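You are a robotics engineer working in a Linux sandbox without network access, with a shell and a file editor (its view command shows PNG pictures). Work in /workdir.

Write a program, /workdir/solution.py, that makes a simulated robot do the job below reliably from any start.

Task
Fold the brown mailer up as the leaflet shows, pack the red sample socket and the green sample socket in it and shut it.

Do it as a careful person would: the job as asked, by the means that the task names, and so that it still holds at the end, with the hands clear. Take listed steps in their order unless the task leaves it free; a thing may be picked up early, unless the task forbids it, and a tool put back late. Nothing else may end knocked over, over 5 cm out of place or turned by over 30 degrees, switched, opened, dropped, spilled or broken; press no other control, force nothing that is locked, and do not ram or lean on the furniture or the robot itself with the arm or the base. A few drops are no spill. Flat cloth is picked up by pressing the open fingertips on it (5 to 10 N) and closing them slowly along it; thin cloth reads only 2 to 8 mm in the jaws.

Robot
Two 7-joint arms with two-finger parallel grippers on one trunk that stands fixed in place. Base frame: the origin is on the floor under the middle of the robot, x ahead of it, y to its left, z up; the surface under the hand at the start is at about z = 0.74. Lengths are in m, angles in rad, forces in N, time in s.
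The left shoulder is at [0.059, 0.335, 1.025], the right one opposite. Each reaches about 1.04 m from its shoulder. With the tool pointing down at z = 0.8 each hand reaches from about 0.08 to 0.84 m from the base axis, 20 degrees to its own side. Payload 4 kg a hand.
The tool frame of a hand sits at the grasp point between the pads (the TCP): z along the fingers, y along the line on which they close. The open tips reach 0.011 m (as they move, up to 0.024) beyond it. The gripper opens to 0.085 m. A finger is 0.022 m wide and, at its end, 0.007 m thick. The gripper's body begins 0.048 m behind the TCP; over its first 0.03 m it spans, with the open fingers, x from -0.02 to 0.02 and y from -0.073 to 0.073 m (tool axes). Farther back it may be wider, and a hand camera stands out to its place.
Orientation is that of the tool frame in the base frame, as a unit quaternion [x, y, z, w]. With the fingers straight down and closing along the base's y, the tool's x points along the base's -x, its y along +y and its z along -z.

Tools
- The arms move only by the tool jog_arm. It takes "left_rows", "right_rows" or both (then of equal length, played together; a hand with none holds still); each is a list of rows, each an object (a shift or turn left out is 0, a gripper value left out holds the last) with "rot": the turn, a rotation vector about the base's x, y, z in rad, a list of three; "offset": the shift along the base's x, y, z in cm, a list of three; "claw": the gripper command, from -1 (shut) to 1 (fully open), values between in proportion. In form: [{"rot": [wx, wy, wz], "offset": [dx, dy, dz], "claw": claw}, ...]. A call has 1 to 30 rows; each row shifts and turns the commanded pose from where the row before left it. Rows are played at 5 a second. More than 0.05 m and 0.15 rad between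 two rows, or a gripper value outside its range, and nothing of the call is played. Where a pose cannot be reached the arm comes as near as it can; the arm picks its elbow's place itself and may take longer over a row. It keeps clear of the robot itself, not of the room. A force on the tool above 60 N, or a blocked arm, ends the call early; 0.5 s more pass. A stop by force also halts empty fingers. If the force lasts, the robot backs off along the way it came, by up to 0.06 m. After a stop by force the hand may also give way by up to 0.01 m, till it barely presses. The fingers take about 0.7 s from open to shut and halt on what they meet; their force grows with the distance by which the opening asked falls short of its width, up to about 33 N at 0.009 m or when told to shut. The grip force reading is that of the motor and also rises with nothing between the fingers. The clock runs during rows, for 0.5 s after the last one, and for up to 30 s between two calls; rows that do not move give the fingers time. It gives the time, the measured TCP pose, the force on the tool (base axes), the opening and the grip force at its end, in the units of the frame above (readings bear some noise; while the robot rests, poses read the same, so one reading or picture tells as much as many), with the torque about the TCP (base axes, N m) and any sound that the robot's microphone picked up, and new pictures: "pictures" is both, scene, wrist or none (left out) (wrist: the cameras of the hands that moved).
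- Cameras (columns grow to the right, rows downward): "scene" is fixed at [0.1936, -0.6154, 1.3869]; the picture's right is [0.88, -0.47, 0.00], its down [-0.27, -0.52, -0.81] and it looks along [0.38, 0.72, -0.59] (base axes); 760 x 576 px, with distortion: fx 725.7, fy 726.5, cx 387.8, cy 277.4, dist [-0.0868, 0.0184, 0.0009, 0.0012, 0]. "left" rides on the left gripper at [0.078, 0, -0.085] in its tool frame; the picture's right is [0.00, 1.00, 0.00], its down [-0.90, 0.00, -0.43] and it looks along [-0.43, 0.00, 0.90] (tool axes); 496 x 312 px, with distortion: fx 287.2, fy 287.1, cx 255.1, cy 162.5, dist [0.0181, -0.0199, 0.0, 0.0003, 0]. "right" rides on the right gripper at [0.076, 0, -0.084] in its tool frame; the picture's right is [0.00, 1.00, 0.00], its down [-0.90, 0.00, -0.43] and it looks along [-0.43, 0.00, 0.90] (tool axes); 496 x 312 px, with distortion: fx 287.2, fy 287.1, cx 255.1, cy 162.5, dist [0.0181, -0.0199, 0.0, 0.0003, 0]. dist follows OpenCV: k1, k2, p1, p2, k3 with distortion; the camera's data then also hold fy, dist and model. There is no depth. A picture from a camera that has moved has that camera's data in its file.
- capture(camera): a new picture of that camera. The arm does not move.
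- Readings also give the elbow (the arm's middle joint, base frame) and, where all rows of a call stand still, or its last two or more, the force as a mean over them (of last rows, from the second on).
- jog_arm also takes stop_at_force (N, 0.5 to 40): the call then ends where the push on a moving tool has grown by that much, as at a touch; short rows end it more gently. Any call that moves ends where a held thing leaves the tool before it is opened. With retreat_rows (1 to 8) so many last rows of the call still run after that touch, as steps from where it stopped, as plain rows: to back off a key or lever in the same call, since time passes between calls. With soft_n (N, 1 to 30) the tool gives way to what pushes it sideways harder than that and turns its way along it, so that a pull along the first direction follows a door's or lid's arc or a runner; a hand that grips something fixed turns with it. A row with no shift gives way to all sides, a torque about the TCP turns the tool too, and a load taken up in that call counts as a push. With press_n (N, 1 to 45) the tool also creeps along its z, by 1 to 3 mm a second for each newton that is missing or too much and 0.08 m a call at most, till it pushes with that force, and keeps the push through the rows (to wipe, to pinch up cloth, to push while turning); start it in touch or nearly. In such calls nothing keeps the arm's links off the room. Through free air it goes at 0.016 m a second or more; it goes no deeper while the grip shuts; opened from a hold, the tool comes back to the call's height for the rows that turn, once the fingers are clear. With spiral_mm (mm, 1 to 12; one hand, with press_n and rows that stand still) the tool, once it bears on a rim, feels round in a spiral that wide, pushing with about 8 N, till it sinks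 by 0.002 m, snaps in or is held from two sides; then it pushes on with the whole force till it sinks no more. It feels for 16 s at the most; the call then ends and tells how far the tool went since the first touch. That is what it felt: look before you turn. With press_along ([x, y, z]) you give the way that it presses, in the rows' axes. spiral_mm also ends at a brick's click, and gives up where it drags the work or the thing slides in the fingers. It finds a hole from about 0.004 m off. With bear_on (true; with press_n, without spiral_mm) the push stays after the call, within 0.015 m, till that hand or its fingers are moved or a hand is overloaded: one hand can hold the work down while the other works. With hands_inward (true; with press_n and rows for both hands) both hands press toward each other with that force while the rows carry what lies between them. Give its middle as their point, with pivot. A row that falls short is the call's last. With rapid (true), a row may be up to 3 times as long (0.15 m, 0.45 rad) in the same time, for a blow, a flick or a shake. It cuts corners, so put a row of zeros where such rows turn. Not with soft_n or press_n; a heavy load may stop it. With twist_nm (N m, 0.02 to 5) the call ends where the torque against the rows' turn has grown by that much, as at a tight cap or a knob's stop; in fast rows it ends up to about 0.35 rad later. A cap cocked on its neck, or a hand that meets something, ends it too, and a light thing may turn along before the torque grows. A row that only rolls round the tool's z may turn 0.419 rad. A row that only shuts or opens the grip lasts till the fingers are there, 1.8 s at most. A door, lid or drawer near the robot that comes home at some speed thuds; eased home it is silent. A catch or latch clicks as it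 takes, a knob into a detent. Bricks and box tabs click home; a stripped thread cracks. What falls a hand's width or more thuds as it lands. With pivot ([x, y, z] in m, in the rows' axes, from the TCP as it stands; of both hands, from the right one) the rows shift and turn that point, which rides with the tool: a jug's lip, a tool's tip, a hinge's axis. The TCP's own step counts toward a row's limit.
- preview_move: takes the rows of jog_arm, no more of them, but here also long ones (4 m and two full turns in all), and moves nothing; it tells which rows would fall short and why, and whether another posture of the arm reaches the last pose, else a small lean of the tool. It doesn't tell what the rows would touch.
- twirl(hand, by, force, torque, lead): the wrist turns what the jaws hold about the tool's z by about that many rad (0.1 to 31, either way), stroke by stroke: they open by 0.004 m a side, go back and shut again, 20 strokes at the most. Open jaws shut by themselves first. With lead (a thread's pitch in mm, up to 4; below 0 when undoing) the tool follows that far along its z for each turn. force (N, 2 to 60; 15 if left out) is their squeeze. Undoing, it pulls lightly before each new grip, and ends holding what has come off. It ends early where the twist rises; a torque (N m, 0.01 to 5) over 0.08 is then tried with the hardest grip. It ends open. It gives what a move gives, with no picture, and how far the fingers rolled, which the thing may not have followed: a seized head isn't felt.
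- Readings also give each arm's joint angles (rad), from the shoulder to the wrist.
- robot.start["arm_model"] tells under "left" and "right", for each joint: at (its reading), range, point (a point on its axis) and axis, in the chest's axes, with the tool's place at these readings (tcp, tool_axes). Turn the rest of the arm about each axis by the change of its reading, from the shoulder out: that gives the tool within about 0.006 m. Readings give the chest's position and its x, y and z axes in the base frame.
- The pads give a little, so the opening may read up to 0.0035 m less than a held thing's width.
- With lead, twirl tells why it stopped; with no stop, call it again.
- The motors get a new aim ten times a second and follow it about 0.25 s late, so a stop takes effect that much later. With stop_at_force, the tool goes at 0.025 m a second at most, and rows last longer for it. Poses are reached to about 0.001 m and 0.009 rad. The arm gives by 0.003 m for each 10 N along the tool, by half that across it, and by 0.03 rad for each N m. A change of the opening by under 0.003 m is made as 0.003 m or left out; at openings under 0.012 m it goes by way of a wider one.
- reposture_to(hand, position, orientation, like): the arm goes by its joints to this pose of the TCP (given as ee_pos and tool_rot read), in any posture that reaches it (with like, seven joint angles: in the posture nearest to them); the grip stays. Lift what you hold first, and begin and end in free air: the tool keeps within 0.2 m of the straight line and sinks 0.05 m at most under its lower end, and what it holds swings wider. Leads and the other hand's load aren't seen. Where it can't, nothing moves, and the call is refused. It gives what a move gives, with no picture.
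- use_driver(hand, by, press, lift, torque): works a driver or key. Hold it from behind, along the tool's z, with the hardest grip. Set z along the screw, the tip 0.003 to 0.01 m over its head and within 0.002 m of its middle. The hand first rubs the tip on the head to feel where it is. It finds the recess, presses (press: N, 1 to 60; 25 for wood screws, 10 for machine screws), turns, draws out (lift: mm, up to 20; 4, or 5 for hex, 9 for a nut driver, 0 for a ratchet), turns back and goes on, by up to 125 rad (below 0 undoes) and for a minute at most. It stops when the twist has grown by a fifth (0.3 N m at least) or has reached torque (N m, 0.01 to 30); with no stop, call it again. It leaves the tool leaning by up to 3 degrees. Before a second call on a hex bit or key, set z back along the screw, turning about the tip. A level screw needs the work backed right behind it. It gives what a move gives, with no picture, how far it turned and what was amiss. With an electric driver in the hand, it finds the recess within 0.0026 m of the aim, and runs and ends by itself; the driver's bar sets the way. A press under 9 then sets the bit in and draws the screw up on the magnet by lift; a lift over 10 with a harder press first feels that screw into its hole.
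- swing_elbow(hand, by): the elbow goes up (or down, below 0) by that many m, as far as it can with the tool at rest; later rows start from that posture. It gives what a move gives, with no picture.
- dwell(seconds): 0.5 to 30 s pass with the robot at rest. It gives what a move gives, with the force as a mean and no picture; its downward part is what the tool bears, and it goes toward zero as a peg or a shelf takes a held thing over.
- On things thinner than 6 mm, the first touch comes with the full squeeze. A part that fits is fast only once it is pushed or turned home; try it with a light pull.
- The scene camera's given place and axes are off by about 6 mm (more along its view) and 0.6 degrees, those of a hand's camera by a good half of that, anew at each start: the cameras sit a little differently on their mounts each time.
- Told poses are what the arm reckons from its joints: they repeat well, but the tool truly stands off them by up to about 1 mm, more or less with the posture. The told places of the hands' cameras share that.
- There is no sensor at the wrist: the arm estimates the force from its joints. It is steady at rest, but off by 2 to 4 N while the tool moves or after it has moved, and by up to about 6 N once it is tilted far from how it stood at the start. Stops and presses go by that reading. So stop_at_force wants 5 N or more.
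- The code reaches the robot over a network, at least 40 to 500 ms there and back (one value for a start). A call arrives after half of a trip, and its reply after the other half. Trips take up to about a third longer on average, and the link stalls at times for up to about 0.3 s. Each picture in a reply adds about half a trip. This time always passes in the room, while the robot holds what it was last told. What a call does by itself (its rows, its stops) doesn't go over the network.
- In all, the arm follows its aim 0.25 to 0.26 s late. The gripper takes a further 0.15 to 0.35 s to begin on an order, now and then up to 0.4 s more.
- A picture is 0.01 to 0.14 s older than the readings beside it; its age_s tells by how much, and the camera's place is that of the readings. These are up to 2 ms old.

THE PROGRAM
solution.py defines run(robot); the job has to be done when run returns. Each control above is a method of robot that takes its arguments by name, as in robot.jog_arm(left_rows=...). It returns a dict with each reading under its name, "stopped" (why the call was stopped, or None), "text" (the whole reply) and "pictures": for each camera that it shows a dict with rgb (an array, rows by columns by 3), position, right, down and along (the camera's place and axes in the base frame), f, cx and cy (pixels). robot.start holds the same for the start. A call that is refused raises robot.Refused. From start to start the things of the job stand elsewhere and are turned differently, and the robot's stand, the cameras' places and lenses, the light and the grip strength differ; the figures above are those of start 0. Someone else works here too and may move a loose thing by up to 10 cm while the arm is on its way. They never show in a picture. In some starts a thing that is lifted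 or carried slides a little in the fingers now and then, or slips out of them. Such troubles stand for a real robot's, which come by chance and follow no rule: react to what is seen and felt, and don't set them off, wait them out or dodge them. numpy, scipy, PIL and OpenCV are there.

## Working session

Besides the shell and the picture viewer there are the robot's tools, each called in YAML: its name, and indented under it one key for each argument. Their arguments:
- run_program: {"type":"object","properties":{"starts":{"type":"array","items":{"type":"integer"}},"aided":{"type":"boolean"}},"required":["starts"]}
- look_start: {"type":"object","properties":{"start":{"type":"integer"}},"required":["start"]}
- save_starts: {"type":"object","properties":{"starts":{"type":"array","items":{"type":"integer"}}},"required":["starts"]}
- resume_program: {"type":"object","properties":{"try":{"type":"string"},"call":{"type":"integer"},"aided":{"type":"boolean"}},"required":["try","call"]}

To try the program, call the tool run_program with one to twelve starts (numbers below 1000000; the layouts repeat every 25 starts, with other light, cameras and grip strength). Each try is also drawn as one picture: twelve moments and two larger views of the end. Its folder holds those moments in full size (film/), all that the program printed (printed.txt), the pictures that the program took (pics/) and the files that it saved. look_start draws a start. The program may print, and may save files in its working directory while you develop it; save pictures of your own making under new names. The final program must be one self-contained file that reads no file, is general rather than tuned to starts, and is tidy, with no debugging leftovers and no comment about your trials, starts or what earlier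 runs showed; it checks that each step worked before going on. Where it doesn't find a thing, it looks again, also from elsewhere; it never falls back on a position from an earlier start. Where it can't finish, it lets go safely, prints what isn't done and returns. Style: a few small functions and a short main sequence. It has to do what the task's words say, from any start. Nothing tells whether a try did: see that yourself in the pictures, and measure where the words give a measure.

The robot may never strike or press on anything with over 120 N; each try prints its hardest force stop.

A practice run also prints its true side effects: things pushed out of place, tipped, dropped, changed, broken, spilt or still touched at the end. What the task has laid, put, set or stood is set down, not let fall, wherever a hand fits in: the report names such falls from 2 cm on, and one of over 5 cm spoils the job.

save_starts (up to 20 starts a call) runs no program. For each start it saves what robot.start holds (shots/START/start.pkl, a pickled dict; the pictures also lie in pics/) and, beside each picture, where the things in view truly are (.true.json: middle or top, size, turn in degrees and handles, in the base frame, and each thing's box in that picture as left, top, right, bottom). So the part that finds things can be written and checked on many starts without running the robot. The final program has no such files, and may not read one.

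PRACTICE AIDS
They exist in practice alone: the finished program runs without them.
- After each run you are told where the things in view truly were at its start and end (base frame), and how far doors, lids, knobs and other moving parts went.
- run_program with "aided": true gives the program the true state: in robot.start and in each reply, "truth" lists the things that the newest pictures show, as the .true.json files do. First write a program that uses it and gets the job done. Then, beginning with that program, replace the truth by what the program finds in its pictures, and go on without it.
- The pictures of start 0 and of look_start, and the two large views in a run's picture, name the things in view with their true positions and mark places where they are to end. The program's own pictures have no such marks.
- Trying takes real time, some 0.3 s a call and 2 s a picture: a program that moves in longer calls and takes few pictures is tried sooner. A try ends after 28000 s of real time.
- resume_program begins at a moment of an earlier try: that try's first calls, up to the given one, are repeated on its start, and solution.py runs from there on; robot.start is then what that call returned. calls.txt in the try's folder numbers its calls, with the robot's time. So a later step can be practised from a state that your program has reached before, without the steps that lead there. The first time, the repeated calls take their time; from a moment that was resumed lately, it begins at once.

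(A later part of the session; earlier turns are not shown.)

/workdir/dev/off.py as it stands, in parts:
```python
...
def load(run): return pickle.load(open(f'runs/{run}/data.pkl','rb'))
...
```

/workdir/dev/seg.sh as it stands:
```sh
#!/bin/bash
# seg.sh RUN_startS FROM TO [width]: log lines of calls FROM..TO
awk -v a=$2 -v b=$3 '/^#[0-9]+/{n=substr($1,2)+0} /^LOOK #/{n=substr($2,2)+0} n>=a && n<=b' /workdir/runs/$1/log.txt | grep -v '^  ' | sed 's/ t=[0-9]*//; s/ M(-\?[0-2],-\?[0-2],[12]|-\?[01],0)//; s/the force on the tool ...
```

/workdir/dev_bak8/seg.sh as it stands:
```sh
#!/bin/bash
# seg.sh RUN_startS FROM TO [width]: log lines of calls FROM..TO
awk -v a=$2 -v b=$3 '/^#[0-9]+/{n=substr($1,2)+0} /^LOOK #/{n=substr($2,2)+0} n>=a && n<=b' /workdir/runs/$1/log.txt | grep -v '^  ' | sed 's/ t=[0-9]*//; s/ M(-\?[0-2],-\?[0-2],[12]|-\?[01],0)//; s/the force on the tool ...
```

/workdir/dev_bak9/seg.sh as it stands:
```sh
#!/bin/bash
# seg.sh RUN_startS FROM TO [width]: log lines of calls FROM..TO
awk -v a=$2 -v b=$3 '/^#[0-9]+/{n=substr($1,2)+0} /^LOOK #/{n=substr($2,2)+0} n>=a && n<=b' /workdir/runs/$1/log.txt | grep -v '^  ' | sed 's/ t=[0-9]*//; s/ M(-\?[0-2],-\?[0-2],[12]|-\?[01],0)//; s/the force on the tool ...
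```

```bash
cd /workdir && cat dev/dev.py dev/mk.sh dev/e.py; cat dev/pack.py
```

```text
# ---- development only (perception logging) ----
ANG = {}; DATA = []; SHOTS = []
TN = {'front': 'front wall', 'back': 'back wall', 'lid': 'lid', 'flap': 'tuck flap'}
for sd in NAME:
    for k, n in (('front ear', 'front ear'), ('back ear', 'back ear'), ('wing', 'lid wing'), ('outer', 'outer wall'), ('top', 'wall top'), ('inner', 'inner wall')): TN[k, sd] = NAME[sd] + ' ' + n
class Spy:
    def __init__(s, robot): s.r = robot; s.start = robot.start; s.Refused = robot.Refused
    def __getattr__(s, k): return getattr(s.r, k)
    def capture(s, camera):
        out = s.r.capture(camera=camera); NCALL[0] += 1; s.last = out
        for t in out.get('truth', []):
            if t['name'].startswith('brown mailer ') and 'now' in t: ANG[t['name'][13:]] = t['now']
            if 'sample socket' in t['name'] or t['name'] == 'brown mailer': ANG[t['name']] = t
        return out
_view, _survey, _check, _sight, _still, _find, _fm = Eyes.view, Eyes.survey, Eyes.check, Eyes.sight, Eyes.still_there, Eyes.find_socket, Eyes.find_mailer
def view(e, side):
    v = _view(e, side); h = e.hands
    SHOTS.append((side, h.tip(side)[3], h.robot.last['pictures'][NAME[side]], h.measured(side), h.opening(side))); return v
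def survey(e):
    ANG.clear(); return _survey(e)
def keep(e, tag, n, **k):
    h = e.hands; m = ANG.get('brown mailer')
    o, yaw = (np.array(m['centre']) * 1000, (m['yaw'] + 180) % 180 - 90) if m else (h.origin.copy(), h.yaw)
    DATA.append(dict(tag=tag, call=NCALL[0], views=SHOTS[-n:], angles=dict(ANG), origin=o, yaw=yaw, state=(h.origin.copy(), h.yaw, dict(e.angles), dict(e.mounts), dict(h.heading)), **k))
    return o, yaw, m
def tell(e, tag, n, exp={}):
    h = e.hands; o, yaw, m = keep(e, tag, n, expected=exp); t = ''
    for k, a in e.angles.items():
        tr = ANG.get(TN[k])
        if k in exp and (len(exp) < 4 or abs(a - exp[k]) > 5) or tr is not None and abs(tr - a) > 7: t += f" {short(TN[k])}={a:.0f}/{'?' if tr is None else round(tr)}"
    t += ' [%.0f,%.0f,%.0f]' % (e.angles['front'], e.angles['back'], e.angles['lid'])
    mis = Fit(Mailer(), e.views[:4], card, e.mounts).misfit(np.r_[h.origin[:2], h.yaw, list(e.angles.values())])
    say(f"LOOK #{NCALL[0]} {tag} ({h.origin[0]:.0f},{h.origin[1]:.0f},{h.yaw:.0f})" + (' e(%.0f,%.0f,%.1f)' % (*(h.origin - o)[:2], h.yaw - yaw) if m else '') + (f' mis{mis:.3f}' if mis > .004 else '') + t)
    say('  truth', ' '.join(f'{short(k)}={v:.0f}' for k, v in sorted(ANG.items()) if not isinstance(v, dict) and abs(v) > 3))
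def check(e, exp):
    ok = _check(e, exp); tell(e, STEP[0] + ('' if ok else ' NOT'), 4, exp); return ok
def find_mailer(e):
    _fm(e); tell(e, 'flat', 8); say('  mounts', e.mounts)
def serr(c, w):
    t = ANG.get(c + ' sample socket')
    if w is None or not t: return f'{w}'
    a = t['yaw'] + 90; d = spin(-a).apply(np.r_[w[:2] - np.array(t['centre'][:2]) * 1000, 0]) - [6.5, 0, 0]
    return f"({w[0]:.0f},{w[1]:.0f}) e({d[0]:.1f},{d[1]:.1f}" + (f",{(w[2] - a + 180) % 360 - 180:.0f})" if abs(w[2]) < 600 else ')') + (f" tilt{t['tilt']}" if t['tilt'] else '')
def sight(e, side, c):
    ANG.pop(c + ' sample socket', None); w = _sight(e, side, c); keep(e, 'socket ' + c, 1); say(f'SIGHT #{NCALL[0]}', c, 'z%.0f' % e.hands.tip(side)[2], serr(c, w)); return w
def still(e, side, c, w):
    ok = _still(e, side, c, w); keep(e, 'between ' + c, 1, socket=w)
    say('SIGHT still', ok, '%.2f' % Fit(Socket(), [View(side, SHOTS[-1][2], *SHOTS[-1][3], SHOTS[-1][4])], tint(c), e.mounts).misfit(w), serr(c, w)); return ok
def find(e, c):
    n = len(SHOTS); w = _find(e, c)
    if len(SHOTS) > n: keep(e, 'scan ' + c, len(SHOTS) - n)
    say('  find', c, len(SHOTS) - n, serr(c, w)); return w
Eyes.view, Eyes.survey, Eyes.check, Eyes.sight, Eyes.still_there, Eyes.find_socket, Eyes.find_mailer = view, survey, check, sight, still, find, find_mailer
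STEP = ['']
def named(f):
    def g(*a, **k):
        STEP[0] = f.__name__.replace('fold_', '').replace('_side', '').replace('_wall', '') + (' ' + a[2] if f.__name__ == 'pack_socket' else ' ' + 'RL'[a[1] > 0])
        try: return f(*a, **k)
        except Failed as x: say('STOPPED', STEP[0], x); raise
    return g
for n in 'drag_flat fold_front_wall raise_back_wall crease_back_wall slide_box fold_ears raise_side_wall lock_side_wall pack_socket fold_flap fold_wing shut_lid'.split(): globals()[n] = named(globals()[n])
_grip = Hands.grip
def grip(h, side, gap):
    o = _grip(h, side, gap); show(h, 'grip%.0f' % gap, [side]); return o
Hands.grip = grip
def restore(h, e, st, call):
    h.origin, h.yaw, e.angles, e.mounts, h.heading = np.array(st[0]), st[1], st[2], {k: np.array(v) for k, v in st[3].items()}, st[4]; NCALL[0] = call
_ready = Hands.ready
def ready(h):
    j = {s: np.degrees(h.state[NAME[s] + '_joint angles']).round().astype(int).tolist() for s in NAME}; n = NCALL[0]; _ready(h)
    say('NOTE reposture' if NCALL[0] > n else '  joints', j[1], j[-1])
Hands.ready = ready
#!/bin/bash
# mk.sh 'statements' [RUN CALL] -> solution.py (development build); RUN CALL restores the state saved at that call
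cd /workdir
R=""
if [ -n "$2" ]; then R=$(python3 -c "
import pickle
d=[d for d in pickle.load(open('runs/$2/data.pkl','rb')) if d['call']<=$3][-1]; s=d['state']
print('restore(h,e,',([float(v) for v in s[0]],float(s[1]),{k:float(v) for k,v in s[2].items()},{k:v.tolist() for k,v in s[3].items()},{k:float(v) for k,v in s[4].items()}),',$3)')"); fi
{ cat dev/core.py dev/eyes.py dev/steps.py dev/pack.py dev/main.py dev/dbg.py dev/dev.py dev/e.py; cat <<F
def stages(h,e,a=0,b=9):
    for f in list(STAGES.values())[a:b]: f(h,e)
def run(robot):
    h=Hands(Spy(robot)); e=Eyes(h)
    $R
    try: exec('''$1''',dict(globals(),h=h,e=e)); say('DONE t=%.0f'%h.state['clock'])
    except (Failed,robot.Refused) as x: say('FAILED',x)
    except Exception:
        import traceback; say('FAILED',traceback.format_exc())
    finally: pickle.dump(DATA,open('data.pkl','wb'))
F
} > solution.py
python3 -m py_compile solution.py
def snap(h, *cams):
    if 'sim' in globals(): return
    for c in cams: h.robot.capture(camera=c)
    say('   ', ' '.join(f'{short(k)}={v:.0f}' for k, v in sorted(ANG.items()) if not isinstance(v, dict) and abs(v) > 3)); ANG.clear()
def tr(h, *names):
    say('    ', [(short(t['name'][13:]), t['now']) for t in h.state['truth'] if 'now' in t and short(t['name'][13:]) in names])
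def exp(h, e, side=LEFT):
    hands = h
    hold_front(hands, -side, 52)
    hands.move({side: [at(110, 170, 265, -160, 0, 10, 0), at(y=60), at(z=215)]}); tr(h, 'back', 'lid')
    for x in (50, 42, 34):
        hands.move({side: [at(x, step=20)]}); tr(h, 'back', 'lid')
    hands.wait(1); tr(h, 'back', 'lid')
    hands.move({side: [at(90, step=12), at(y=190)]}); tr(h, 'back', 'lid')
    hands.wait(3); tr(h, 'back', 'lid')
    roll_side_wall(hands, side, e.angles); tr(h, 'back', 'lid')
    latch_side_wall(hands, side)
    let_front_go(hands, -side)
    upright = ["front", "back"] + [(name, side) for name in ("outer", "top", "inner", "front ear", "back ear")]
    e.check(dict.fromkeys(upright, 88))
    h.ready(); h.heard = ''
    lock_side_wall(h, -side, e.angles)
    upright += [(name, -side) for name in ("outer", "top", "inner", "front ear", "back ear")]
    e.check(dict.fromkeys(upright, 88))


# ---------------------------------------------------------------- packing

COLOURS = ("red", "green")
SLOT_Y = 36.0
GRIP_Z, HOVER_Z, CARRY_Z, LOOK_Z = 30.0, 72.0, 125.0, 200.0


def grip_pose(hands, side, socket, crosswise):
    """The way to take a socket, across its width or else its length, that keeps the hand's camera clear of the lid."""
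    x, y, _ = hands.local(np.r_[socket[:2], TABLE], side)
    turn = (side * (socket[2] - hands.yaw) + 90 * crosswise + 190) % 180 - 190

    def cost(pose):
        camera = pose[:2] + 105 * np.array([cos(pose[3]), sin(pose[3])])
        room = np.linalg.norm(np.maximum(np.abs(camera - [70, 0]) - [25, 142], 0))
        strain = np.linalg.norm(hands.within_reach(side, pose) - pose)
        return max(0, 55 - room) + strain + abs(pose[3] - hands.tip(side)[3]) / 15

    return min((np.r_[x, y, GRIP_Z + 8 * crosswise, t, 8 * cos(t), 8 * sin(t), 70] for t in (turn, turn + 180) if t < 135), key=cost)


def straddle_socket(hands, eyes, side, colour):
    """Comes down over a socket in stages and looks again at each, until it stands between the fingers.

    Tells whether it had to come crosswise, because something beside the socket was in the way."""
    pose, height, crosswise = np.r_[hands.local(eyes.find_socket(colour), side), -165, 0, 0, OPEN], LOOK_Z, False
    for _ in range(12):
        hands.move({side: [at(z=max(hands.tip(side)[2], height)), at(*pose[:2], height, *pose[3:]), at()]})
        socket = eyes.sight(side, colour)
        if socket is None and height == LOOK_Z:
            break
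        if socket is None:
            height = LOOK_Z
            continue
        aim, pose = pose, grip_pose(hands, side, socket, crosswise)
        if height == LOOK_Z or np.linalg.norm((pose - aim)[:4]) > 15:
            height = CARRY_Z
        elif height == CARRY_Z:
            height = HOVER_Z
        else:
            blocked = hands.move({side: [at(*pose[:2], HOVER_Z - 5, *pose[3:]), at(*pose), at()]}, stop_at_force=8)
            stayed = eyes.still_there(side, colour, socket)
            if stayed and not blocked:
                return crosswise
            height, crosswise = LOOK_Z, stayed != crosswise
    raise Failed(f"the fingers did not get round the {colour} socket")


def holding(hands, side):
    return 44 < hands.opening(side) < 60


def carry(hands, side, path, **options):
    """Moves a socket and makes sure that it is still in the fingers."""
    touched = hands.move({side: path}, **options)
    if not holding(hands, side):
        raise Failed("the socket is not in the fingers")
    return touched


def pack_socket(hands, eyes, colour, slot):
    """Sets a socket down in the box's left or right half, or beside the box to take it anew if it would not fit."""
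    side = LEFT if hands.local(eyes.find_socket(colour))[1] > 0 else RIGHT
    crosswise = straddle_socket(hands, eyes, side, colour)
    x, y, _, turn, lean_x, lean_y, _ = hands.tip(side)
    lean = max(lean_x * cos(turn) + lean_y * sin(turn), 4)
    beside = at(-5, 215, step=30)
    hands.grip(side, 36)
    try:
        carry(hands, side, [at(z=45, step=10), at(z=CARRY_Z, step=30)])
        if x > 50 or y > 85:
            carry(hands, side, [at(y=max(y, 215), step=30), beside])
        if not crosswise:
            carry(hands, side, [at(turn=-180, lean_x=-lean, lean_y=0), at(0, side * slot * SLOT_Y, step=30), at(z=110)])
        if crosswise or carry(hands, side, [at(z=GRIP_Z + 22)], stop_at_force=10):
            carry(hands, side, [at(z=CARRY_Z, step=20), beside])
    finally:
        if holding(hands, side):
            hands.move({side: [at(z=GRIP_Z - 12, step=4)]}, stop_at_force=8)
            hands.grip(side, hands.opening(side) + 10)
    hands.move({side: [at(z=CARRY_Z, step=20)]})
```

```bash
cd /workdir && cat dev/eyes.py
```

```text
# ---------------------------------------------------------------- seeing

TABLE = 740.0


def prism(outline, low, high):
    """Points all along the two rims of an upright prism."""
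    corners = np.array(outline, float)
    rim = np.vstack([np.linspace(a, b, int(np.linalg.norm(b - a) / 6) + 1, endpoint=False)
                     for a, b in zip(corners, np.roll(corners, -1, axis=0))])
    return np.vstack([np.c_[rim, np.full(len(rim), z)] for z in (low, high)])


def rectangle(x0, x1, y0, y1):
    return [(x0, y0), (x1, y0), (x1, y1), (x0, y1)]


def mailer_panels():
    """For each panel of the flat mailer: its parent, a point on its crease, the crease's axis and its outline."""
    tuck = [(228, 77.5), (270, 77.5), (284, 71.6), (290, 57.5)]
    ear = [(57.5, 90), (120.5, 90), (119, 114), (105, 139.5), (57.5, 139.5)]
    wing = [(126, 82), (127, 91), (137, 114), (152, 132), (170, 142), (200, 142), (221, 82)]
    panels = {"front": ("floor", (-54, 0), Y, rectangle(-123, -54, -90, 90)),
              "back": ("floor", (54, 0), -Y, rectangle(54, 123, -90, 90)),
              "lid": ("back", (123, 0), -Y, rectangle(123, 228, -82, 82)),
              "flap": ("lid", (228, 0), -Y, tuck + [(x, -y) for x, y in tuck[::-1]])}
    for side in NAME:
        for name, parent, crease, outline in (
                ("front ear", "front", 90, [(-x, y) for x, y in ear]), ("back ear", "back", 90, ear),
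                ("wing", "lid", 82, wing), ("outer", "floor", 93.3, rectangle(-55, 55, 93.3, 162.3)),
                ("top", ("outer", side), 162.3, rectangle(-51, 51, 162.3, 169.1)),
                ("inner", ("top", side), 169.1, rectangle(-49, 49, 169.1, 237.3))):
            panels[name, side] = (parent, (0, side * crease), side * X, [(x, side * y) for x, y in outline])
    return panels


class Mailer:
    """The mailer's shape. Its values are x, y and yaw, then the angle of each crease."""

    panels = mailer_panels()
    points = {name: prism(panel[3], 0, 3) for name, panel in panels.items()}
    floor = prism(rectangle(-54, 54, -93.3, 93.3), 0, 3)
    index = {name: 3 + i for i, name in enumerate(panels)}

    def solids(self, values):
        frames = {"floor": (spin(values[2]).as_matrix(), np.array([*values[:2], TABLE]))}
        solids = [self.floor @ frames["floor"][0].T + frames["floor"][1]]
        for (name, (parent, crease, axis, _)), angle in zip(self.panels.items(), values[3:]):
            turn, shift = frames[parent]
            folded = turn @ cv2.Rodrigues(axis * np.radians(angle))[0]
            frames[name] = folded, shift + (turn - folded) @ [*crease, 1.5]
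            solids.append(self.points[name] @ folded.T + frames[name][1])
        return solids


class Socket:
    """The coloured parts of a socket: flange, lid and hinge. Its values are x, y and yaw."""

    parts = [prism([(x * a, y * b) for x, y, pair in ((1, 1, 1), (-1, 1, -1), (-1, -1, 1), (1, -1, -1))
                    for a, b in ((24, 21), (21, 24))[::pair]], 39.5, 45),
             prism([(1.5 + 21 * cos(a), 21 * sin(a)) for a in range(0, 360, 20)], 45, 53.5),
             prism(rectangle(15, 26.5, -10.5, 10.5), 45, 53)]

    def solids(self, values):
        return [spin(values[2]).apply(part) + [*values[:2], TABLE] for part in self.parts]


class View:
    """A picture from a hand's camera, free of distortion, with the fingers left out."""

    def __init__(self, side, picture, tcp, tool, gap):
        self.side = side
        self.position = np.array(picture["position"]) * 1000
        self.axes = np.array([picture["right"], picture["down"], picture["along"]])
        self.lens = np.array([[picture["f"], 0, picture["cx"]], [0, picture["fy"], picture["cy"]], [0, 0, 1]])
        rgb = cv2.undistort(np.ascontiguousarray(picture["rgb"]), self.lens, np.array(picture["dist"], float))
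        red, green, blue = np.log(cv2.GaussianBlur(rgb.astype(np.float32), (0, 0), 0.7) + 2).transpose(2, 0, 1)
        self.warmth = red - blue
        self.tints = {"red": red - green - 0.8 * np.abs(green - blue), "green": np.minimum(green - red, green - blue + 0.3)}
        tip = finger_length(gap)
        fingers = [tcp + tool.apply(np.vstack([prism(rectangle(-15, 15, gap / 2 - 5, gap / 2 + 15), tip - 40, tip + 4),
                                               prism(rectangle(-20, 20, gap / 2 - 5, 70), -50, -45)]) * [1, way, 1])
                   for way in (1, -1)]
        self.clear = np.pad(self.draw(fingers, np.zeros(6))[3:-3, 3:-3] == 0, 3)
        hue = cv2.GaussianBlur(red - green - 0.35 * self.warmth, (0, 0), 1.2)
        gaudy = (np.abs(hue - np.median(hue[self.clear])) > 0.1).astype(np.uint8)
        self.plain = self.clear & (cv2.dilate(gaudy, np.ones((3, 3))) == 0)

    def project(self, points, mount):
        """mount is how far the camera sits off its told place (mm) and axes (degrees)."""
        local = ((points - self.position) @ self.axes.T - mount[:3]) @ cv2.Rodrigues(np.radians(mount[3:]))[0]
        return local[:, :2] / np.maximum(local[:, 2:], 10) * self.lens.diagonal()[:2] + self.lens[:2, 2]

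    def on_level(self, column, row, z, mount):
        """The point at this height that a pixel shows, and its depth."""
        ray = cv2.Rodrigues(np.radians(mount[3:]))[0] @ np.linalg.solve(self.lens, [column, row, 1]) @ self.axes
        eye = self.position + mount[:3] @ self.axes
        depth = (z - eye[2]) / ray[2]
        return eye + depth * ray, depth

    def draw(self, solids, mount, scale=1):
        """The silhouette of convex solids."""
        mask = np.zeros([round(size * scale) for size in self.warmth.shape], np.uint8)
        pixels = (((self.project(np.vstack(solids), mount) + 0.5) * scale - 0.5) * 8).astype(np.int32)
        for outline in np.split(pixels, np.cumsum([len(solid) for solid in solids])[:-1]):
            cv2.fillConvexPoly(mask, cv2.convexHull(outline), 1, shift=3)
        return mask


def sample(image, points):
    points = points.astype(np.float32).reshape(len(points), -1, 2)
    return cv2.remap(image.astype(np.float32), points[..., 0], points[..., 1], cv2.INTER_LINEAR)


class Fit:
    """Matches a shape's silhouette to where some views show its colour.

    colour(view, mask) gives an image from 0 (not that colour) to 1 and the pixels that count."""

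    def __init__(self, shape, views, colour, mounts):
        self.shape, self.views, self.colour, self.mounts = shape, views, colour, mounts

    def masks(self, values, scale=1):
        solids = self.shape.solids(values)
        return [view.draw(solids, self.mounts[view.side], scale) for view in self.views]

    def best(self, candidates, near=None, scale=0.25):
        """The candidate whose silhouettes correlate best with the colour; near stays unless one is clearly better."""
        targets = []
        for view, mask in zip(self.views, self.masks(near) if near is not None else [None] * len(self.views)):
            tone, valid = (cv2.resize(np.float32(image), None, fx=scale, fy=scale, interpolation=cv2.INTER_AREA)
                           for image in self.colour(view, mask))
            targets.append((valid > 0.5, tone[valid > 0.5] - tone[valid > 0.5].mean()))

        def score(values):
            shown = [(mask[valid], tone) for mask, (valid, tone) in zip(self.masks(values, scale), targets)]
            spread = sum(mask.sum() * (1 - mask.mean()) for mask, _ in shown)
            return sum(tone @ mask for mask, tone in shown) / np.sqrt(spread + 1)

        best = max(candidates, key=score)
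        return near if near is not None and score(best) < 1.002 * score(near) else best

    def edges(self, view, solids, reach):
        """The points that lie on the silhouette, their normals, and by how many pixels the colour reaches beyond them."""
        mount = self.mounts[view.side]
        mask = cv2.morphologyEx(view.draw(solids, mount, 2), cv2.MORPH_CLOSE, np.ones((5, 5)))
        mask = cv2.resize(np.float32(mask), view.warmth.shape[::-1], interpolation=cv2.INTER_AREA)
        tone, valid = self.colour(view, mask > 0.5)
        soft = cv2.GaussianBlur(mask, (0, 0), 1.5)
        pixels = view.project(np.vstack(solids), mount)
        normals = -np.hstack([sample(slope, pixels) for slope in np.gradient(soft)[::-1]])
        steep = np.linalg.norm(normals, axis=1)
        chosen = np.flatnonzero((steep > 0.15) & (sample(soft, pixels)[:, 0] < 0.72) & (sample(valid, pixels)[:, 0] > 0.9))
        normals = normals[chosen] / steep[chosen, None]
        across = pixels[chosen, None] + np.arange(-reach, reach + 1)[:, None] * normals[:, None]
        return chosen, normals, sample((tone - mask) * valid, across).sum(axis=1) if len(chosen) else np.zeros(0)

    def refine(self, values, spread, calibrate=False, reaches=(20, 20, 14, 14, 9, 9, 6, 6, 4, 4, 4)):
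        """Gauss-Newton on the edges. spread tells how far each value may be off; calibrate also fits the cameras' mounts."""
        free = np.flatnonzero(spread)
        spread = np.r_[spread[free], 0.5, np.tile(np.repeat([3.0, 0.4], 3), 2) * (1 if calibrate else 1e-6)]
        values, change = np.array(values, float), np.zeros(len(spread))
        for reach in reaches:
            solids = self.shape.solids(values)
            points = np.vstack(solids)
            nudged = [np.vstack(self.shape.solids(values + 0.01 * unit)) for unit in np.eye(len(values))[free]]
            matrix, vector = np.diag(spread ** -2), -change * spread ** -2
            for view in self.views:
                chosen, normals, offsets = self.edges(view, solids, reach)
                mount = self.mounts[view.side]
                here = view.project(points[chosen], mount)
                moved = [view.project(other[chosen], mount) for other in nudged] + [here + 0.01 * normals]
                moved += [view.project(points[chosen], mount + 0.01 * unit) if side == view.side else here
                          for side in NAME for unit in np.eye(6)]
                slopes = ((np.array(moved) - here) * normals).sum(axis=2) / 0.01
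                offsets = offsets - change[len(free)]
                weights = 1 / (1 + (offsets * 5 / reach) ** 2) / (reach / 3) ** 2
                matrix += slopes * weights @ slopes.T
                vector += slopes @ (weights * offsets)
            step = np.linalg.solve(matrix, vector)
            change += step
            values[free] += step[:len(free)]
            for side, part in zip(NAME, step[-12:].reshape(2, 6)):
                self.mounts[side] = self.mounts[side] + part
        return values

    def misfit(self, values):
        """The share of the silhouette that the colour contradicts, slivers aside."""
        wrong, area = 0, 1
        for view, mask in zip(self.views, self.masks(values)):
            tone, valid = self.colour(view, mask)
            differs = np.where(mask, ~binary_fill_holes(tone > 0.5), tone > 0.5) & valid
            wrong += cv2.morphologyEx(differs & cv2.dilate(mask, np.ones((25, 25))), cv2.MORPH_OPEN, np.ones((4, 4))).sum()
            area += (mask & valid).sum()
        return wrong / area if area > 300 else 1.0


def card(view, mask):
    """Card is warmer in colour than the table. The two levels are read inside and around the silhouette, if there is one."""
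    low, high = np.percentile(view.warmth[view.plain], [20, 95])
    if mask is not None:
        inside = (cv2.erode(np.uint8(mask), np.ones((7, 7))) > 0) & view.plain
        around = (cv2.dilate(np.uint8(mask), np.ones((41, 41))) > cv2.dilate(np.uint8(mask), np.ones((7, 7)))) & view.plain
        if min(inside.sum(), around.sum()) > 300:
            low = np.median(view.warmth[around])
            high = max(np.percentile(view.warmth[inside], 35), low + 0.2)
    return np.clip((view.warmth - (low + high) / 2) / (high - low) * 1.4 + 0.5, 0, 1), view.plain


def varied(values, name, angles):
    """The mailer's values with one crease at each of these angles."""
    return [np.where(np.arange(len(values)) == Mailer.index[name], angle, values) for angle in angles]


def search(fit, values, reach_x, reach_y):
    """The best place on a grid around these values."""
    return fit.best([values + np.r_[x, y, yaw, np.zeros(len(values) - 3)] for yaw in range(-45, 46, 15)
                     for x in np.linspace(-reach_x, reach_x, reach_x // 14) for y in np.linspace(-reach_y, reach_y, reach_y // 14)])


def follow(fit, values, expected):
    """Fits the mailer after a step that should have brought some creases to the expected angles."""
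    values, spread = values.copy(), np.r_[30, 30, 15, np.full(len(values) - 3, 3.0)]
    for name, angle in expected.items():
        values[Mailer.index[name]], spread[Mailer.index[name]] = angle, 12
    best = fit.refine(values, spread)
    for names, afar in ((expected, False), (Mailer.panels, False), (Mailer.panels, True), (Mailer.panels, False)):
        misfit = fit.misfit(best)
        if misfit < (0.002 if names is expected else 0.01):
            break
        trial = search(fit, values, 126, 126) if afar else best
        for name in names:
            trial = fit.best(varied(trial, name, range(0, 91, 10)), trial, 0.5)
        trial = fit.refine(trial, spread * (1 if names is expected else 3))
        if fit.misfit(trial) < misfit - 0.002:
            best = trial
    return best


def tint(colour):
    """Tells where a view shows a socket's red or green."""
    def tone(view, mask=None):
        level = view.tints[colour] - np.percentile(view.tints[colour][view.clear], 65)
        return np.clip((level - {"red": 0.33, "green": 0.25}[colour]) * 4 + 0.5, 0, 1), view.clear
    return tone


def spot(views, mounts, colour):
    """Where the largest full, round patch of this colour and of a socket's size lies, or None."""
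    found = []
    for view in views:
        tone, valid = tint(colour)(view)
        depth = cv2.distanceTransform(np.uint8(binary_fill_holes(tone > 0.5) & valid), cv2.DIST_L2, 5)
        for row, column in np.argwhere((depth == cv2.dilate(depth, np.ones((31, 31)))) & (depth > 6)):
            point, distance = view.on_level(column, row, TABLE + 48, mounts[view.side])
            radius = depth[row, column] * distance / view.lens[0, 0]
            disc = cv2.circle(np.zeros(tone.shape, np.uint8), (int(column), int(row)), int(depth[row, column]), 1, -1)
            if 15 < radius < 32 and distance < 700 and tone[disc > 0].mean() > 0.85:
                found.append((radius, *point))
    return np.array(max(found)[1:]) if found else None


class Eyes:
    """Keeps track of the mailer and finds the sockets, with the hands' cameras."""

    def __init__(self, hands):
        self.hands = hands
        self.mounts = {}
        self.views = []
        self.angles = dict.fromkeys(Mailer.panels, 0.0)

    def view(self, side):
        picture = self.hands.robot.capture(camera=NAME[side])["pictures"][NAME[side]]
        return View(side, picture, *self.hands.measured(side), self.hands.opening(side))

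    def look(self, x, y, lean_y, turns):
        """Takes a picture with each hand from high above this place."""
        tips = {side: self.hands.tip(side) for side in NAME}
        self.hands.move({side: [at(y=max(tip[1], 150), z=max(tip[2], 130)), at(x, y, 250, turns[side], 0, lean_y, OPEN), at()]
                         for side, tip in tips.items()})
        return [self.view(side) for side in NAME]

    def survey(self):
        """Looks at the mailer from the front and from the back."""
        turns = {side: (10, -165) if self.hands.tip(side)[3] > -75 else (-165, 10) for side in NAME}
        self.views = [view for i in range(2) for view in self.look(-10, 150, 20, {side: turns[side][i] for side in NAME})]
        return Fit(Mailer(), self.views, card, self.mounts)

    def adopt(self, values):
        self.hands.origin[:2], self.hands.yaw = values[:2], values[2]
        self.angles = dict(zip(Mailer.panels, values[3:]))

    def find_mailer(self):
        """Finds the flat mailer and uses its outline to tell how the cameras sit on their mounts."""
        flat = np.zeros(len(Mailer.panels))
        spread = np.r_[50, 50, 20, flat]
        for place in ((410, 50), (450, -100), (450, 200), (560, 50)):
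            self.mounts = {side: np.zeros(6) for side in NAME}
            self.adopt(np.r_[place, 0, flat])
            fit = self.survey()
            values = fit.refine(search(fit, np.r_[place, 0, flat], 154, 210), spread)
            if fit.misfit(values) < 0.15:
                self.adopt(values)
                fit.views = fit.views + self.survey().views
                values = fit.refine(fit.refine(values, spread), spread, True, (9, 6, 6, 4, 4, 4, 3, 3))
                if fit.misfit(values) < 0.02:
                    return self.adopt(values)
        raise Failed("the flat mailer is not to be seen")

    def check(self, expected):
        """Finds the mailer anew; tells whether these creases have about the angles expected of them."""
        values = np.r_[self.hands.origin[:2], self.hands.yaw, list(self.angles.values())]
        self.adopt(follow(self.survey(), values, expected))
        return all(self.angles[name] > 0.8 * angle for name, angle in expected.items())

    def find_socket(self, colour):
        """Where a socket stands, from the last survey or else from new pictures around the mailer."""
        point = spot(self.views, self.mounts, colour)
        for x, y, lean_y, turn in ((100, 230, 0, -165), (60, 260, 0, 10), (-60, 300, -10, -165), (180, 150, 20, -165)):
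            if point is None:
                self.views = self.views + self.look(x, y, lean_y, dict.fromkeys(NAME, turn))
                point = spot(self.views, self.mounts, colour)
        if point is None:
            raise Failed(f"the {colour} socket is not to be seen")
        return point

    def sight(self, side, colour):
        """The x, y and yaw of a socket below a hand, or None."""
        fit, spread = Fit(Socket(), [self.view(side)], tint(colour), self.mounts), np.r_[10, 10, 20]
        point = spot(fit.views, self.mounts, colour)
        if point is None:
            return None
        values = fit.best([np.r_[point[:2], yaw] for yaw in range(0, 360, 15)], scale=0.5)
        values = fit.refine(values, spread, reaches=(14, 9, 6, 6))
        return fit.best([fit.refine(values + [0, 0, yaw], spread, reaches=(6, 4, 4)) for yaw in range(0, 360, 90)], scale=1)

    def still_there(self, side, colour, socket):
        return Fit(Socket(), [self.view(side)], tint(colour), self.mounts).misfit(socket) < 0.25
```

```bash
cd /workdir && python3 - <<'E'
import pickle,numpy as np
for s in (173,168,169,172,163,154,157):
    D=pickle.load(open(f'runs/046_start{s}/data.pkl','rb'))
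    print(s)
    for d in D:
        if d['tag'].startswith(('lock','raise ')) :
            a=d['state'][2]; t=d['angles']
            f=lambda sd,n:' '.join('%d/%s'%(a[k,sd], round(t[n+' '+m]) if n+' '+m in t else '?') for k,m in (('outer','outer wall'),('top','wall top'),('inner','inner wall'),('wing','lid wing')))
            print('  ',d['call'],d['tag'],'| L',f(1,'left'),'| R',f(-1,'right'))
E
```

```text
173
   144 raise R | L 0/? 1/0 -2/? 0/0 | R 39/38 5/1 3/9 0/0
   162 raise L | L 39/? 6/1 2/8 0/0 | R 38/? 5/1 3/8 0/0
   190 lock L | L 88/90 88/87 88/92 1/0 | R 36/? 5/1 3/8 0/0
   208 lock R NOT | L 88/90 88/87 88/92 1/0 | R 39/? -13/2 23/8 1/2
   228 lock R NOT | L 88/90 88/87 88/92 0/0 | R 39/? -16/6 31/8 0/2
   250 lock R NOT | L 88/90 88/87 88/92 0/0 | R 41/? -11/10 27/9 0/2
   271 lock R NOT | L 88/90 88/87 88/92 0/0 | R 40/? -16/15 38/9 0/2
168
   201 raise R | L 0/? 1/0 -2/? 0/0 | R 38/39 6/1 2/8 0/0
   221 raise L | L 37/? 8/1 3/10 0/0 | R 38/? 6/1 2/8 0/0
   252 lock L | L 89/90 89/93 88/86 0/0 | R 35/? 6/1 1/8 0/0
   271 lock R NOT | L 89/90 89/93 88/86 0/0 | R 37/? -18/1 30/8 1/2
   305 lock R NOT | L 89/90 90/92 88/87 0/0 | R 50/53 21/7 90/107 65/65
   340 lock R NOT | L 89/90 90/92 88/88 0/0 | R 49/50 35/29 78/86 73/74
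   375 lock R NOT | L 89/90 90/92 88/88 0/0 | R 49/50 36/31 78/85 73/73
169
   143 raise R | L 0/? 1/-1 0/? 0/0 | R 40/39 6/1 1/10 0/0
   163 raise L | L 39/? 5/1 3/9 0/0 | R 39/? 7/1 2/9 0/0
   193 lock L | L 89/90 87/90 88/89 0/0 | R 37/? 8/1 3/9 1/0
   226 lock R NOT | L 89/90 88/90 88/90 0/0 | R 59/59 -5/4 110/108 98/99
   259 lock R NOT | L 89/90 88/89 88/90 0/0 | R 53/51 45/28 71/88 98/98
   292 lock R NOT | L 89/90 88/89 88/90 0/0 | R 53/51 48/30 71/86 98/98
   325 lock R NOT | L 89/90 88/88 88/91 0/0 | R 51/? 33/32 79/85 92/91
172
   155 raise R | L 0/? 1/-1 -1/? 0/0 | R 38/38 5/1 3/9 0/0
   175 raise L | L 38/? 6/1 3/9 0/0 | R 37/? 6/1 3/9 0/0
   205 lock L | L 89/90 90/90 88/90 0/0 | R 35/? 7/1 3/9 0/0
   237 lock R NOT | L 89/90 92/90 88/90 0/0 | R 55/58 26/8 81/103 81/83
   270 lock R NOT | L 89/90 93/89 88/90 0/0 | R 50/? 44/30 69/86 80/81
   303 lock R NOT | L 89/90 93/88 88/91 0/0 | R 50/? 45/30 67/85 81/81
   336 lock R NOT | L 89/90 93/88 88/92 0/0 | R 49/51 40/31 73/84 66/68
163
   142 raise R | L 0/? 1/-1 -4/? 0/0 | R 40/39 5/1 2/9 0/0
   160 raise L | L 39/? 7/1 0/9 0/0 | R 39/? 5/1 2/9 0/0
   194 lock L NOT | L 50/? 52/38 50/66 4/2 | R 37/? 6/1 2/9 2/0
   227 lock L NOT | L 52/50 46/38 68/68 2/2 | R 36/? 6/1 2/8 0/0
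   260 lock L NOT | L 50/50 46/38 63/69 3/2 | R 36/? 6/1 1/8 0/0
   295 lock L NOT | L 41/? 6/24 86/69 2/2 | R 37/? 6/1 1/8 0/0
154
   157 raise R | L 1/? 0/? -2/? 0/0 | R 39/38 4/1 1/8 0/0
   177 raise L | L 38/? 5/1 2/10 0/0 | R 38/? 5/1 2/8 0/0
   208 lock L | L 89/90 89/93 88/87 0/0 | R 34/? 6/1 1/8 0/0
   237 lock R | L 88/90 89/93 88/87 0/0 | R 89/90 89/88 88/91 0/0
157
   175 raise R | L 0/? 3/? -4/? 5/0 | R 38/38 8/1 0/9 4/0
   193 raise L | L 39/? 8/1 1/9 5/0 | R 38/? 8/1 0/9 4/0
   223 lock L | L 89/90 89/90 88/90 1/0 | R 35/? 8/1 0/8 0/0
   249 lock R | L 89/90 89/90 88/90 1/0 | R 89/90 89/90 88/90 1/1
```

```bash
cd /workdir && dev/seg.sh 046_start169 192 226 200; dev/seg.sh 046_start172 205 215 200;  dev/seg.sh 046_start168 252 262 200
```

```text
LOOK #193 lock L (439,19,5) e(0,1,0.1) [91,88,8]
#194 front l(-54,52,35) F(-1,2,0) j-5,33,-139 
#195 grip0 l(-55,52,34) F(-1,2,0) j-5,33,-139 o2.8 
#196 front l(-54,52,34) F(-2,5,1) j-5,33,-139 o2.8 
#197 side_wal r(90,190,215) F(2,-1,-1) j-54,72,130 back=90 
#198 side_wal r(-17,124,94) F(2,10,2) j-68,30,151 o71.3 M(-1,7,4|1,1) Rinner=20 Router=54 Rwalltop=8 
#199 side_wal r(-17,77,65) F(2,6,9) j-56,25,138 o70.8 M(0,4,2|1,0) Rfe=88 Rinner=56 Rwing=146 Router=76 Rwalltop=7 
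#200 wait Rbe=90 Rwing=166 Router=90 Rwalltop=13 
#202  r(-18,80,22) F(2,3,10) j-34,43,117 o45.3 Rinner=138 Rwing=126 Rwalltop=6 
#202 _side_wa r(-18,80,22) F(2,3,10) j-34,43,117 o45.3 
#203 _side_wa r(-20,86,22) F(1,-6,1) j-34,42,118 o44.9 M(-1,-5,2|-1,0) 
#204 grip57 r(-20,84,28) F(1,-0,3) j-34,43,118 o63.9 Rinner=121 Rwing=121 Router=84 
#205 _side_wa r(-19,89,100) F(-0,0,-2) j-40,52,123 Rbe=87 Rinner=104 Rwing=98 Router=71 Rwalltop=4 
#206 grip0 r(-19,89,95) F(-0,0,-2) j-40,52,123 
#207 _side_wa r(-19,89,79) F(1,0,-2) j-39,50,122 Rwing=96 
#208 _side_wa r(-15,88,70) F(-4,2,21) j-39,49,121 Rinner=112 
#209 wait 
#210 _side_wa r(-15,89,78) F(1,-1,-1) j-39,51,122 Rinner=105 Router=67 
#211 _side_wa r(-28,88,70) F(-4,4,26) j-39,48,120 Rinner=112 
#212 wait Rbe=90 
#213 _side_wa r(-28,88,79) F(2,1,-4) j-40,50,121 Rbe=87 Rinner=105 
#214 _side_wa r(15,87,73) F(-5,6,29) j-29,35,105 Rinner=112 Rwing=101 Router=61 
#215 wait Rbe=90 
#216 _side_wa r(14,89,79) F(-1,3,-3) j-30,36,107 Rbe=85 Rinner=107 Rwing=99 
#217 _side_wa r(14,89,119) F(1,1,-2) j-35,42,112 lid=-3 
#218 ront_go l(-55,52,35) F(-1,1,-1) j-5,34,-139 o2.8 M(-0,0,3|-0,0) 
#219 grip28 l(-55,52,36) F(1,2,-0) j-5,34,-139 Router=59 
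#220 ront_go l(-64,169,100) F(-2,-0,-1) j-4,37,-123 
#221  l(-9,150,250) F(-2,2,-1) j-22,57,-18 r(-10,150,250) F(1,1,-2) j-55,60,144 
#224  l(-11,150,249) F(-2,-0,-1) j-55,55,145 r(-11,151,250) F(1,-1,-1) j-15,62,-12 
LOOK #226 lock R NOT (439,19,5) e(1,-0,-0.0) mis0.008 Rfe=93/87 Router=60/59 Rwalltop=-5/4 Rinner=110/108 [90,86,-1]
LOOK #205 lock L (426,27,-6) e(0,0,-0.4) mis0.006 [91,88,8]
#206 front l(-55,53,36) F(0,-1,0) j-5,32,-127 
#207 grip0 l(-55,53,34) F(0,-1,0) j-5,32,-127 o2.8 
#208 front l(-54,53,34) F(0,-0,2) j-5,32,-127 o2.8 
#209 side_wal r(89,191,215) F(-1,-2,-0) j-45,62,125 back=90 
#210 side_wal r(-16,124,95) F(-1,10,4) j-60,7,151 o72.0 M(-1,9,8|1,4) Rfe=87 Rinner=22 Router=52 Rwalltop=11 
#211 side_wal r(-18,74,64) F(-3,3,10) j-44,8,141 o73.6 M(-1,5,1|0,0) Rbe=88 Rinner=47 Rwing=151 Router=78 Rwalltop=15 
#212 wait M(-1,5,1|0,0) Rfe=89 Rinner=51 Rwing=160 Router=81 
#213 _side_wa r(-18,79,24) F(-1,0,5) j-15,35,119 o57.6 M(-1,3,2|0,0) Rinner=114 Rwing=123 Router=84 
#214 _side_wa r(-19,86,28) F(-3,-8,4) j-15,35,120 o60.0 Rwing=121 
#215 grip72 r(-19,81,37) F(-1,-0,4) j-16,35,120 o77.2 M(-1,3,2|0,0) Rinner=111 Rwing=116 Router=79 Rwalltop=9 
LOOK #252 lock L (345,88,3) e(0,-0,0.3) [90,88,7]
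#253  l(-9,150,340) F(0,1,-0) j-60,88,13 back=88 
NOTE reposture [-92, 0, -85, 119, -22, 63, 4] [-20, 15, -59, 110, -4, 51, 133]
#256 front l(-56,53,36) F(0,1,1) j-17,22,-155 
#257 grip0 l(-55,53,34) F(0,1,1) j-17,22,-155 o2.7 
#258 front l(-55,53,34) F(1,2,4) j-17,22,-155 o2.7 
#259 side_wal r(90,190,215) F(-0,-0,0) j-48,61,122 back=90 
#260 side_wal r(-19,120,91) F(1,1,2) j-58,4,149 M(-1,1,3|-0,1) Rfe=87 Router=52 
#261 side_wal r(-17,92,91) F(-3,4,6) j-55,5,144 o63.9 M(-2,9,2|1,0) Rbe=87 Rinner=4 Router=66 Rwalltop=-2 stopped in row 8 (right hand):  69 N 
STOPPED lock R stopped in row 8 (right hand):  69 N 
#262 grip19 l(-56,60,34) F(1,0,1) j-16,22,-155 M(1,32,2|-0,0) Rinner=7 Router=50 Rwalltop=1 
```

```bash
cd /workdir && dev/seg.sh 046_start154 208 220 200; dev/seg.sh 046_start157 223 232 200; cat dev/dbg.py; sed -n 190,200p runs/046_start173/calls.txt | cut -c1-300
```

```text
LOOK #208 lock L (342,93,2) e(0,-1,-0.1) mis0.004 [90,88,5]
#209  l(-10,151,340) F(1,2,-1) j-58,87,13 
NOTE reposture [-72, 1, -66, 119, -21, 64, 4] [-18, 14, -58, 111, -5, 50, 131]
#212 front l(-57,53,35) F(0,0,2) j-19,22,-156 
#213 grip0 l(-57,53,34) F(0,-0,2) j-19,22,-156 o2.9 
#214 front l(-57,53,34) F(-0,2,4) j-19,22,-156 o2.9 
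#215 side_wal r(89,190,215) F(1,1,-2) j-48,60,121 back=90 
#216 side_wal r(-19,120,93) F(1,1,5) j-57,1,148 o67.6 M(-2,3,2|0,0) Rbe=87 Rfe=88 Rinner=18 Router=69 Rwalltop=10 
#217 side_wal r(-19,74,59) F(0,2,1) j-41,3,140 Rbe=90 Rfe=90 Router=90 Rwalltop=66 
#218 wait Rwalltop=73 
#219 _side_wa r(-19,81,16) F(0,-1,2) j-9,33,120 Rinner=62 Rwalltop=98 
#220 _side_wa r(-19,90,20) F(1,-5,1) j-10,33,121 o9.1 Rinner=109 Rwalltop=71 
LOOK #223 lock L (443,-62,-4) e(-0,-1,-0.4) Rwalltop=9/1 Rinner=1/8 [90,87,6]
#224 front l(-54,52,36) F(1,1,2) j-7,41,-137 
#225 grip0 l(-55,52,35) F(0,1,4) j-7,41,-137 o2.8 
#226 front l(-55,52,35) F(0,0,6) j-7,41,-137 o2.8 
#227 side_wal r(90,190,215) F(-0,-1,2) j-43,65,139 back=90 
#228 side_wal r(-19,119,94) F(1,-1,4) j-69,25,149 o69.7 M(-1,3,3|0,1) Rfe=88 Rinner=19 Router=62 Rwalltop=9 
#229 side_wal r(-19,72,60) F(2,2,5) j-55,17,136 o60.7 Rbe=90 Rfe=90 Router=90 Rwalltop=63 
#230 wait Rwalltop=68 
#231 _side_wa r(-19,80,18) F(0,-2,1) j-30,35,115 back=88 Rinner=58 Rwalltop=98 
#232 _side_wa r(-19,91,21) F(0,-3,6) j-30,35,116 o9.2 Rinner=108 Rwalltop=72 


# ---- development only ----
import pickle
np.set_printoptions(suppress=True, precision=1, linewidth=200)
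LOG = open('log.txt', 'w'); KEEP = []; FILM = []; NCALL = [0]; VIEW = [(200, 30)]
def say(*a): print(*a, file=LOG, flush=True)
def truth(h, name):
    for t in h.state.get('truth', []):
        if t['name'] == name: return t
def true_frame(h):
    t = truth(h, 'brown mailer')
    if t: h.origin[:2] = np.array(t['centre'][:2]) * 1000; h.yaw = (t['yaw'] + 180) % 180 - 90
def short(n): return n.replace('left ', 'L').replace('right ', 'R').replace(' wall', '').replace('lid wing','wing').replace('front ear','fe').replace('back ear','be').replace('tuck ','').replace(' ', '')
def show(h, tag, sides=(), snap=False):
    t = f"#{NCALL[0]} {tag} t={h.state['clock']:.0f}"
    for s in sides:
        t += f" {NAME[s][0]}({','.join('%.0f' % v for v in h.tip(s)[:3])}) F({','.join('%.0f' % v for v in h.force(s))})"
        if 'sim' not in globals(): t += ' j%.0f,%.0f,%.0f' % tuple(np.degrees(h.state[NAME[s] + '_joint angles'])[[2, 5, 6]])
        if abs(h.opening(s) - h.gap[s]) > 2: t += f" o{h.opening(s):.1f}"
    for x in sorted(h.state.get('truth', []), key=lambda x: x['name']):
        n = x['name']
        if n == 'brown mailer':
            d = spin(-h.yaw).apply(np.array(x['centre']) * 1000 - h.origin)
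            t += f" M({d[0]:.0f},{d[1]:.0f},{d[2]:.0f}|{(x['yaw'] + 180 - h.yaw) % 180 - 90:.0f},{x['tilt']})"
        elif n.startswith('brown mailer') and 'now' in x and abs(x['now'] - LAST.get(n, 0)) > 1.9:
            t += f" {short(n[13:])}={x['now']:.0f}"; LAST[n] = x['now']
    extra = [l for l in h.state['text'].split('\n') if l and not l.startswith(('clock', 'stops so far', 'left_', 'right_', 'chest', 'left joints', 'right joints'))]
    t += ' ' + ' | '.join(extra)[:200]
    if 'sim' in globals():
        t += ' ' + h.robot.contacts()
        if snap: FILM.append(h.robot.draw(*VIEW[0])); cv2.putText(FILM[-1], tag, (4, 16), 0, .5, (0, 0, 255), 1)
    say(t)
LAST = {}
_move, _wait, _note = Hands.move, Hands.wait, Hands.note
def note(h, reply):
    NCALL[0] += 1; _note(h, reply)

def move(h, paths, **k):
    import sys; f = sys._getframe(1)
    try: return _move(h, paths, **k)
    finally: show(h, f'{f.f_code.co_name[5:13]}', paths, True)
def wait(h, s): _wait(h, s); show(h, 'wait')
Hands.move, Hands.wait, Hands.note = move, wait, note
190 491.8 s capture
191 497.6 s jog_arm
192 499.2 s jog_arm
193 500.1 s jog_arm
194 505.5 s jog_arm
195 509.4 s jog_arm
196 512.1 s jog_arm
197 514.7 s dwell
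198 516.1 s jog_arm
199 517.4 s jog_arm
200 518.6 s jog_arm
```

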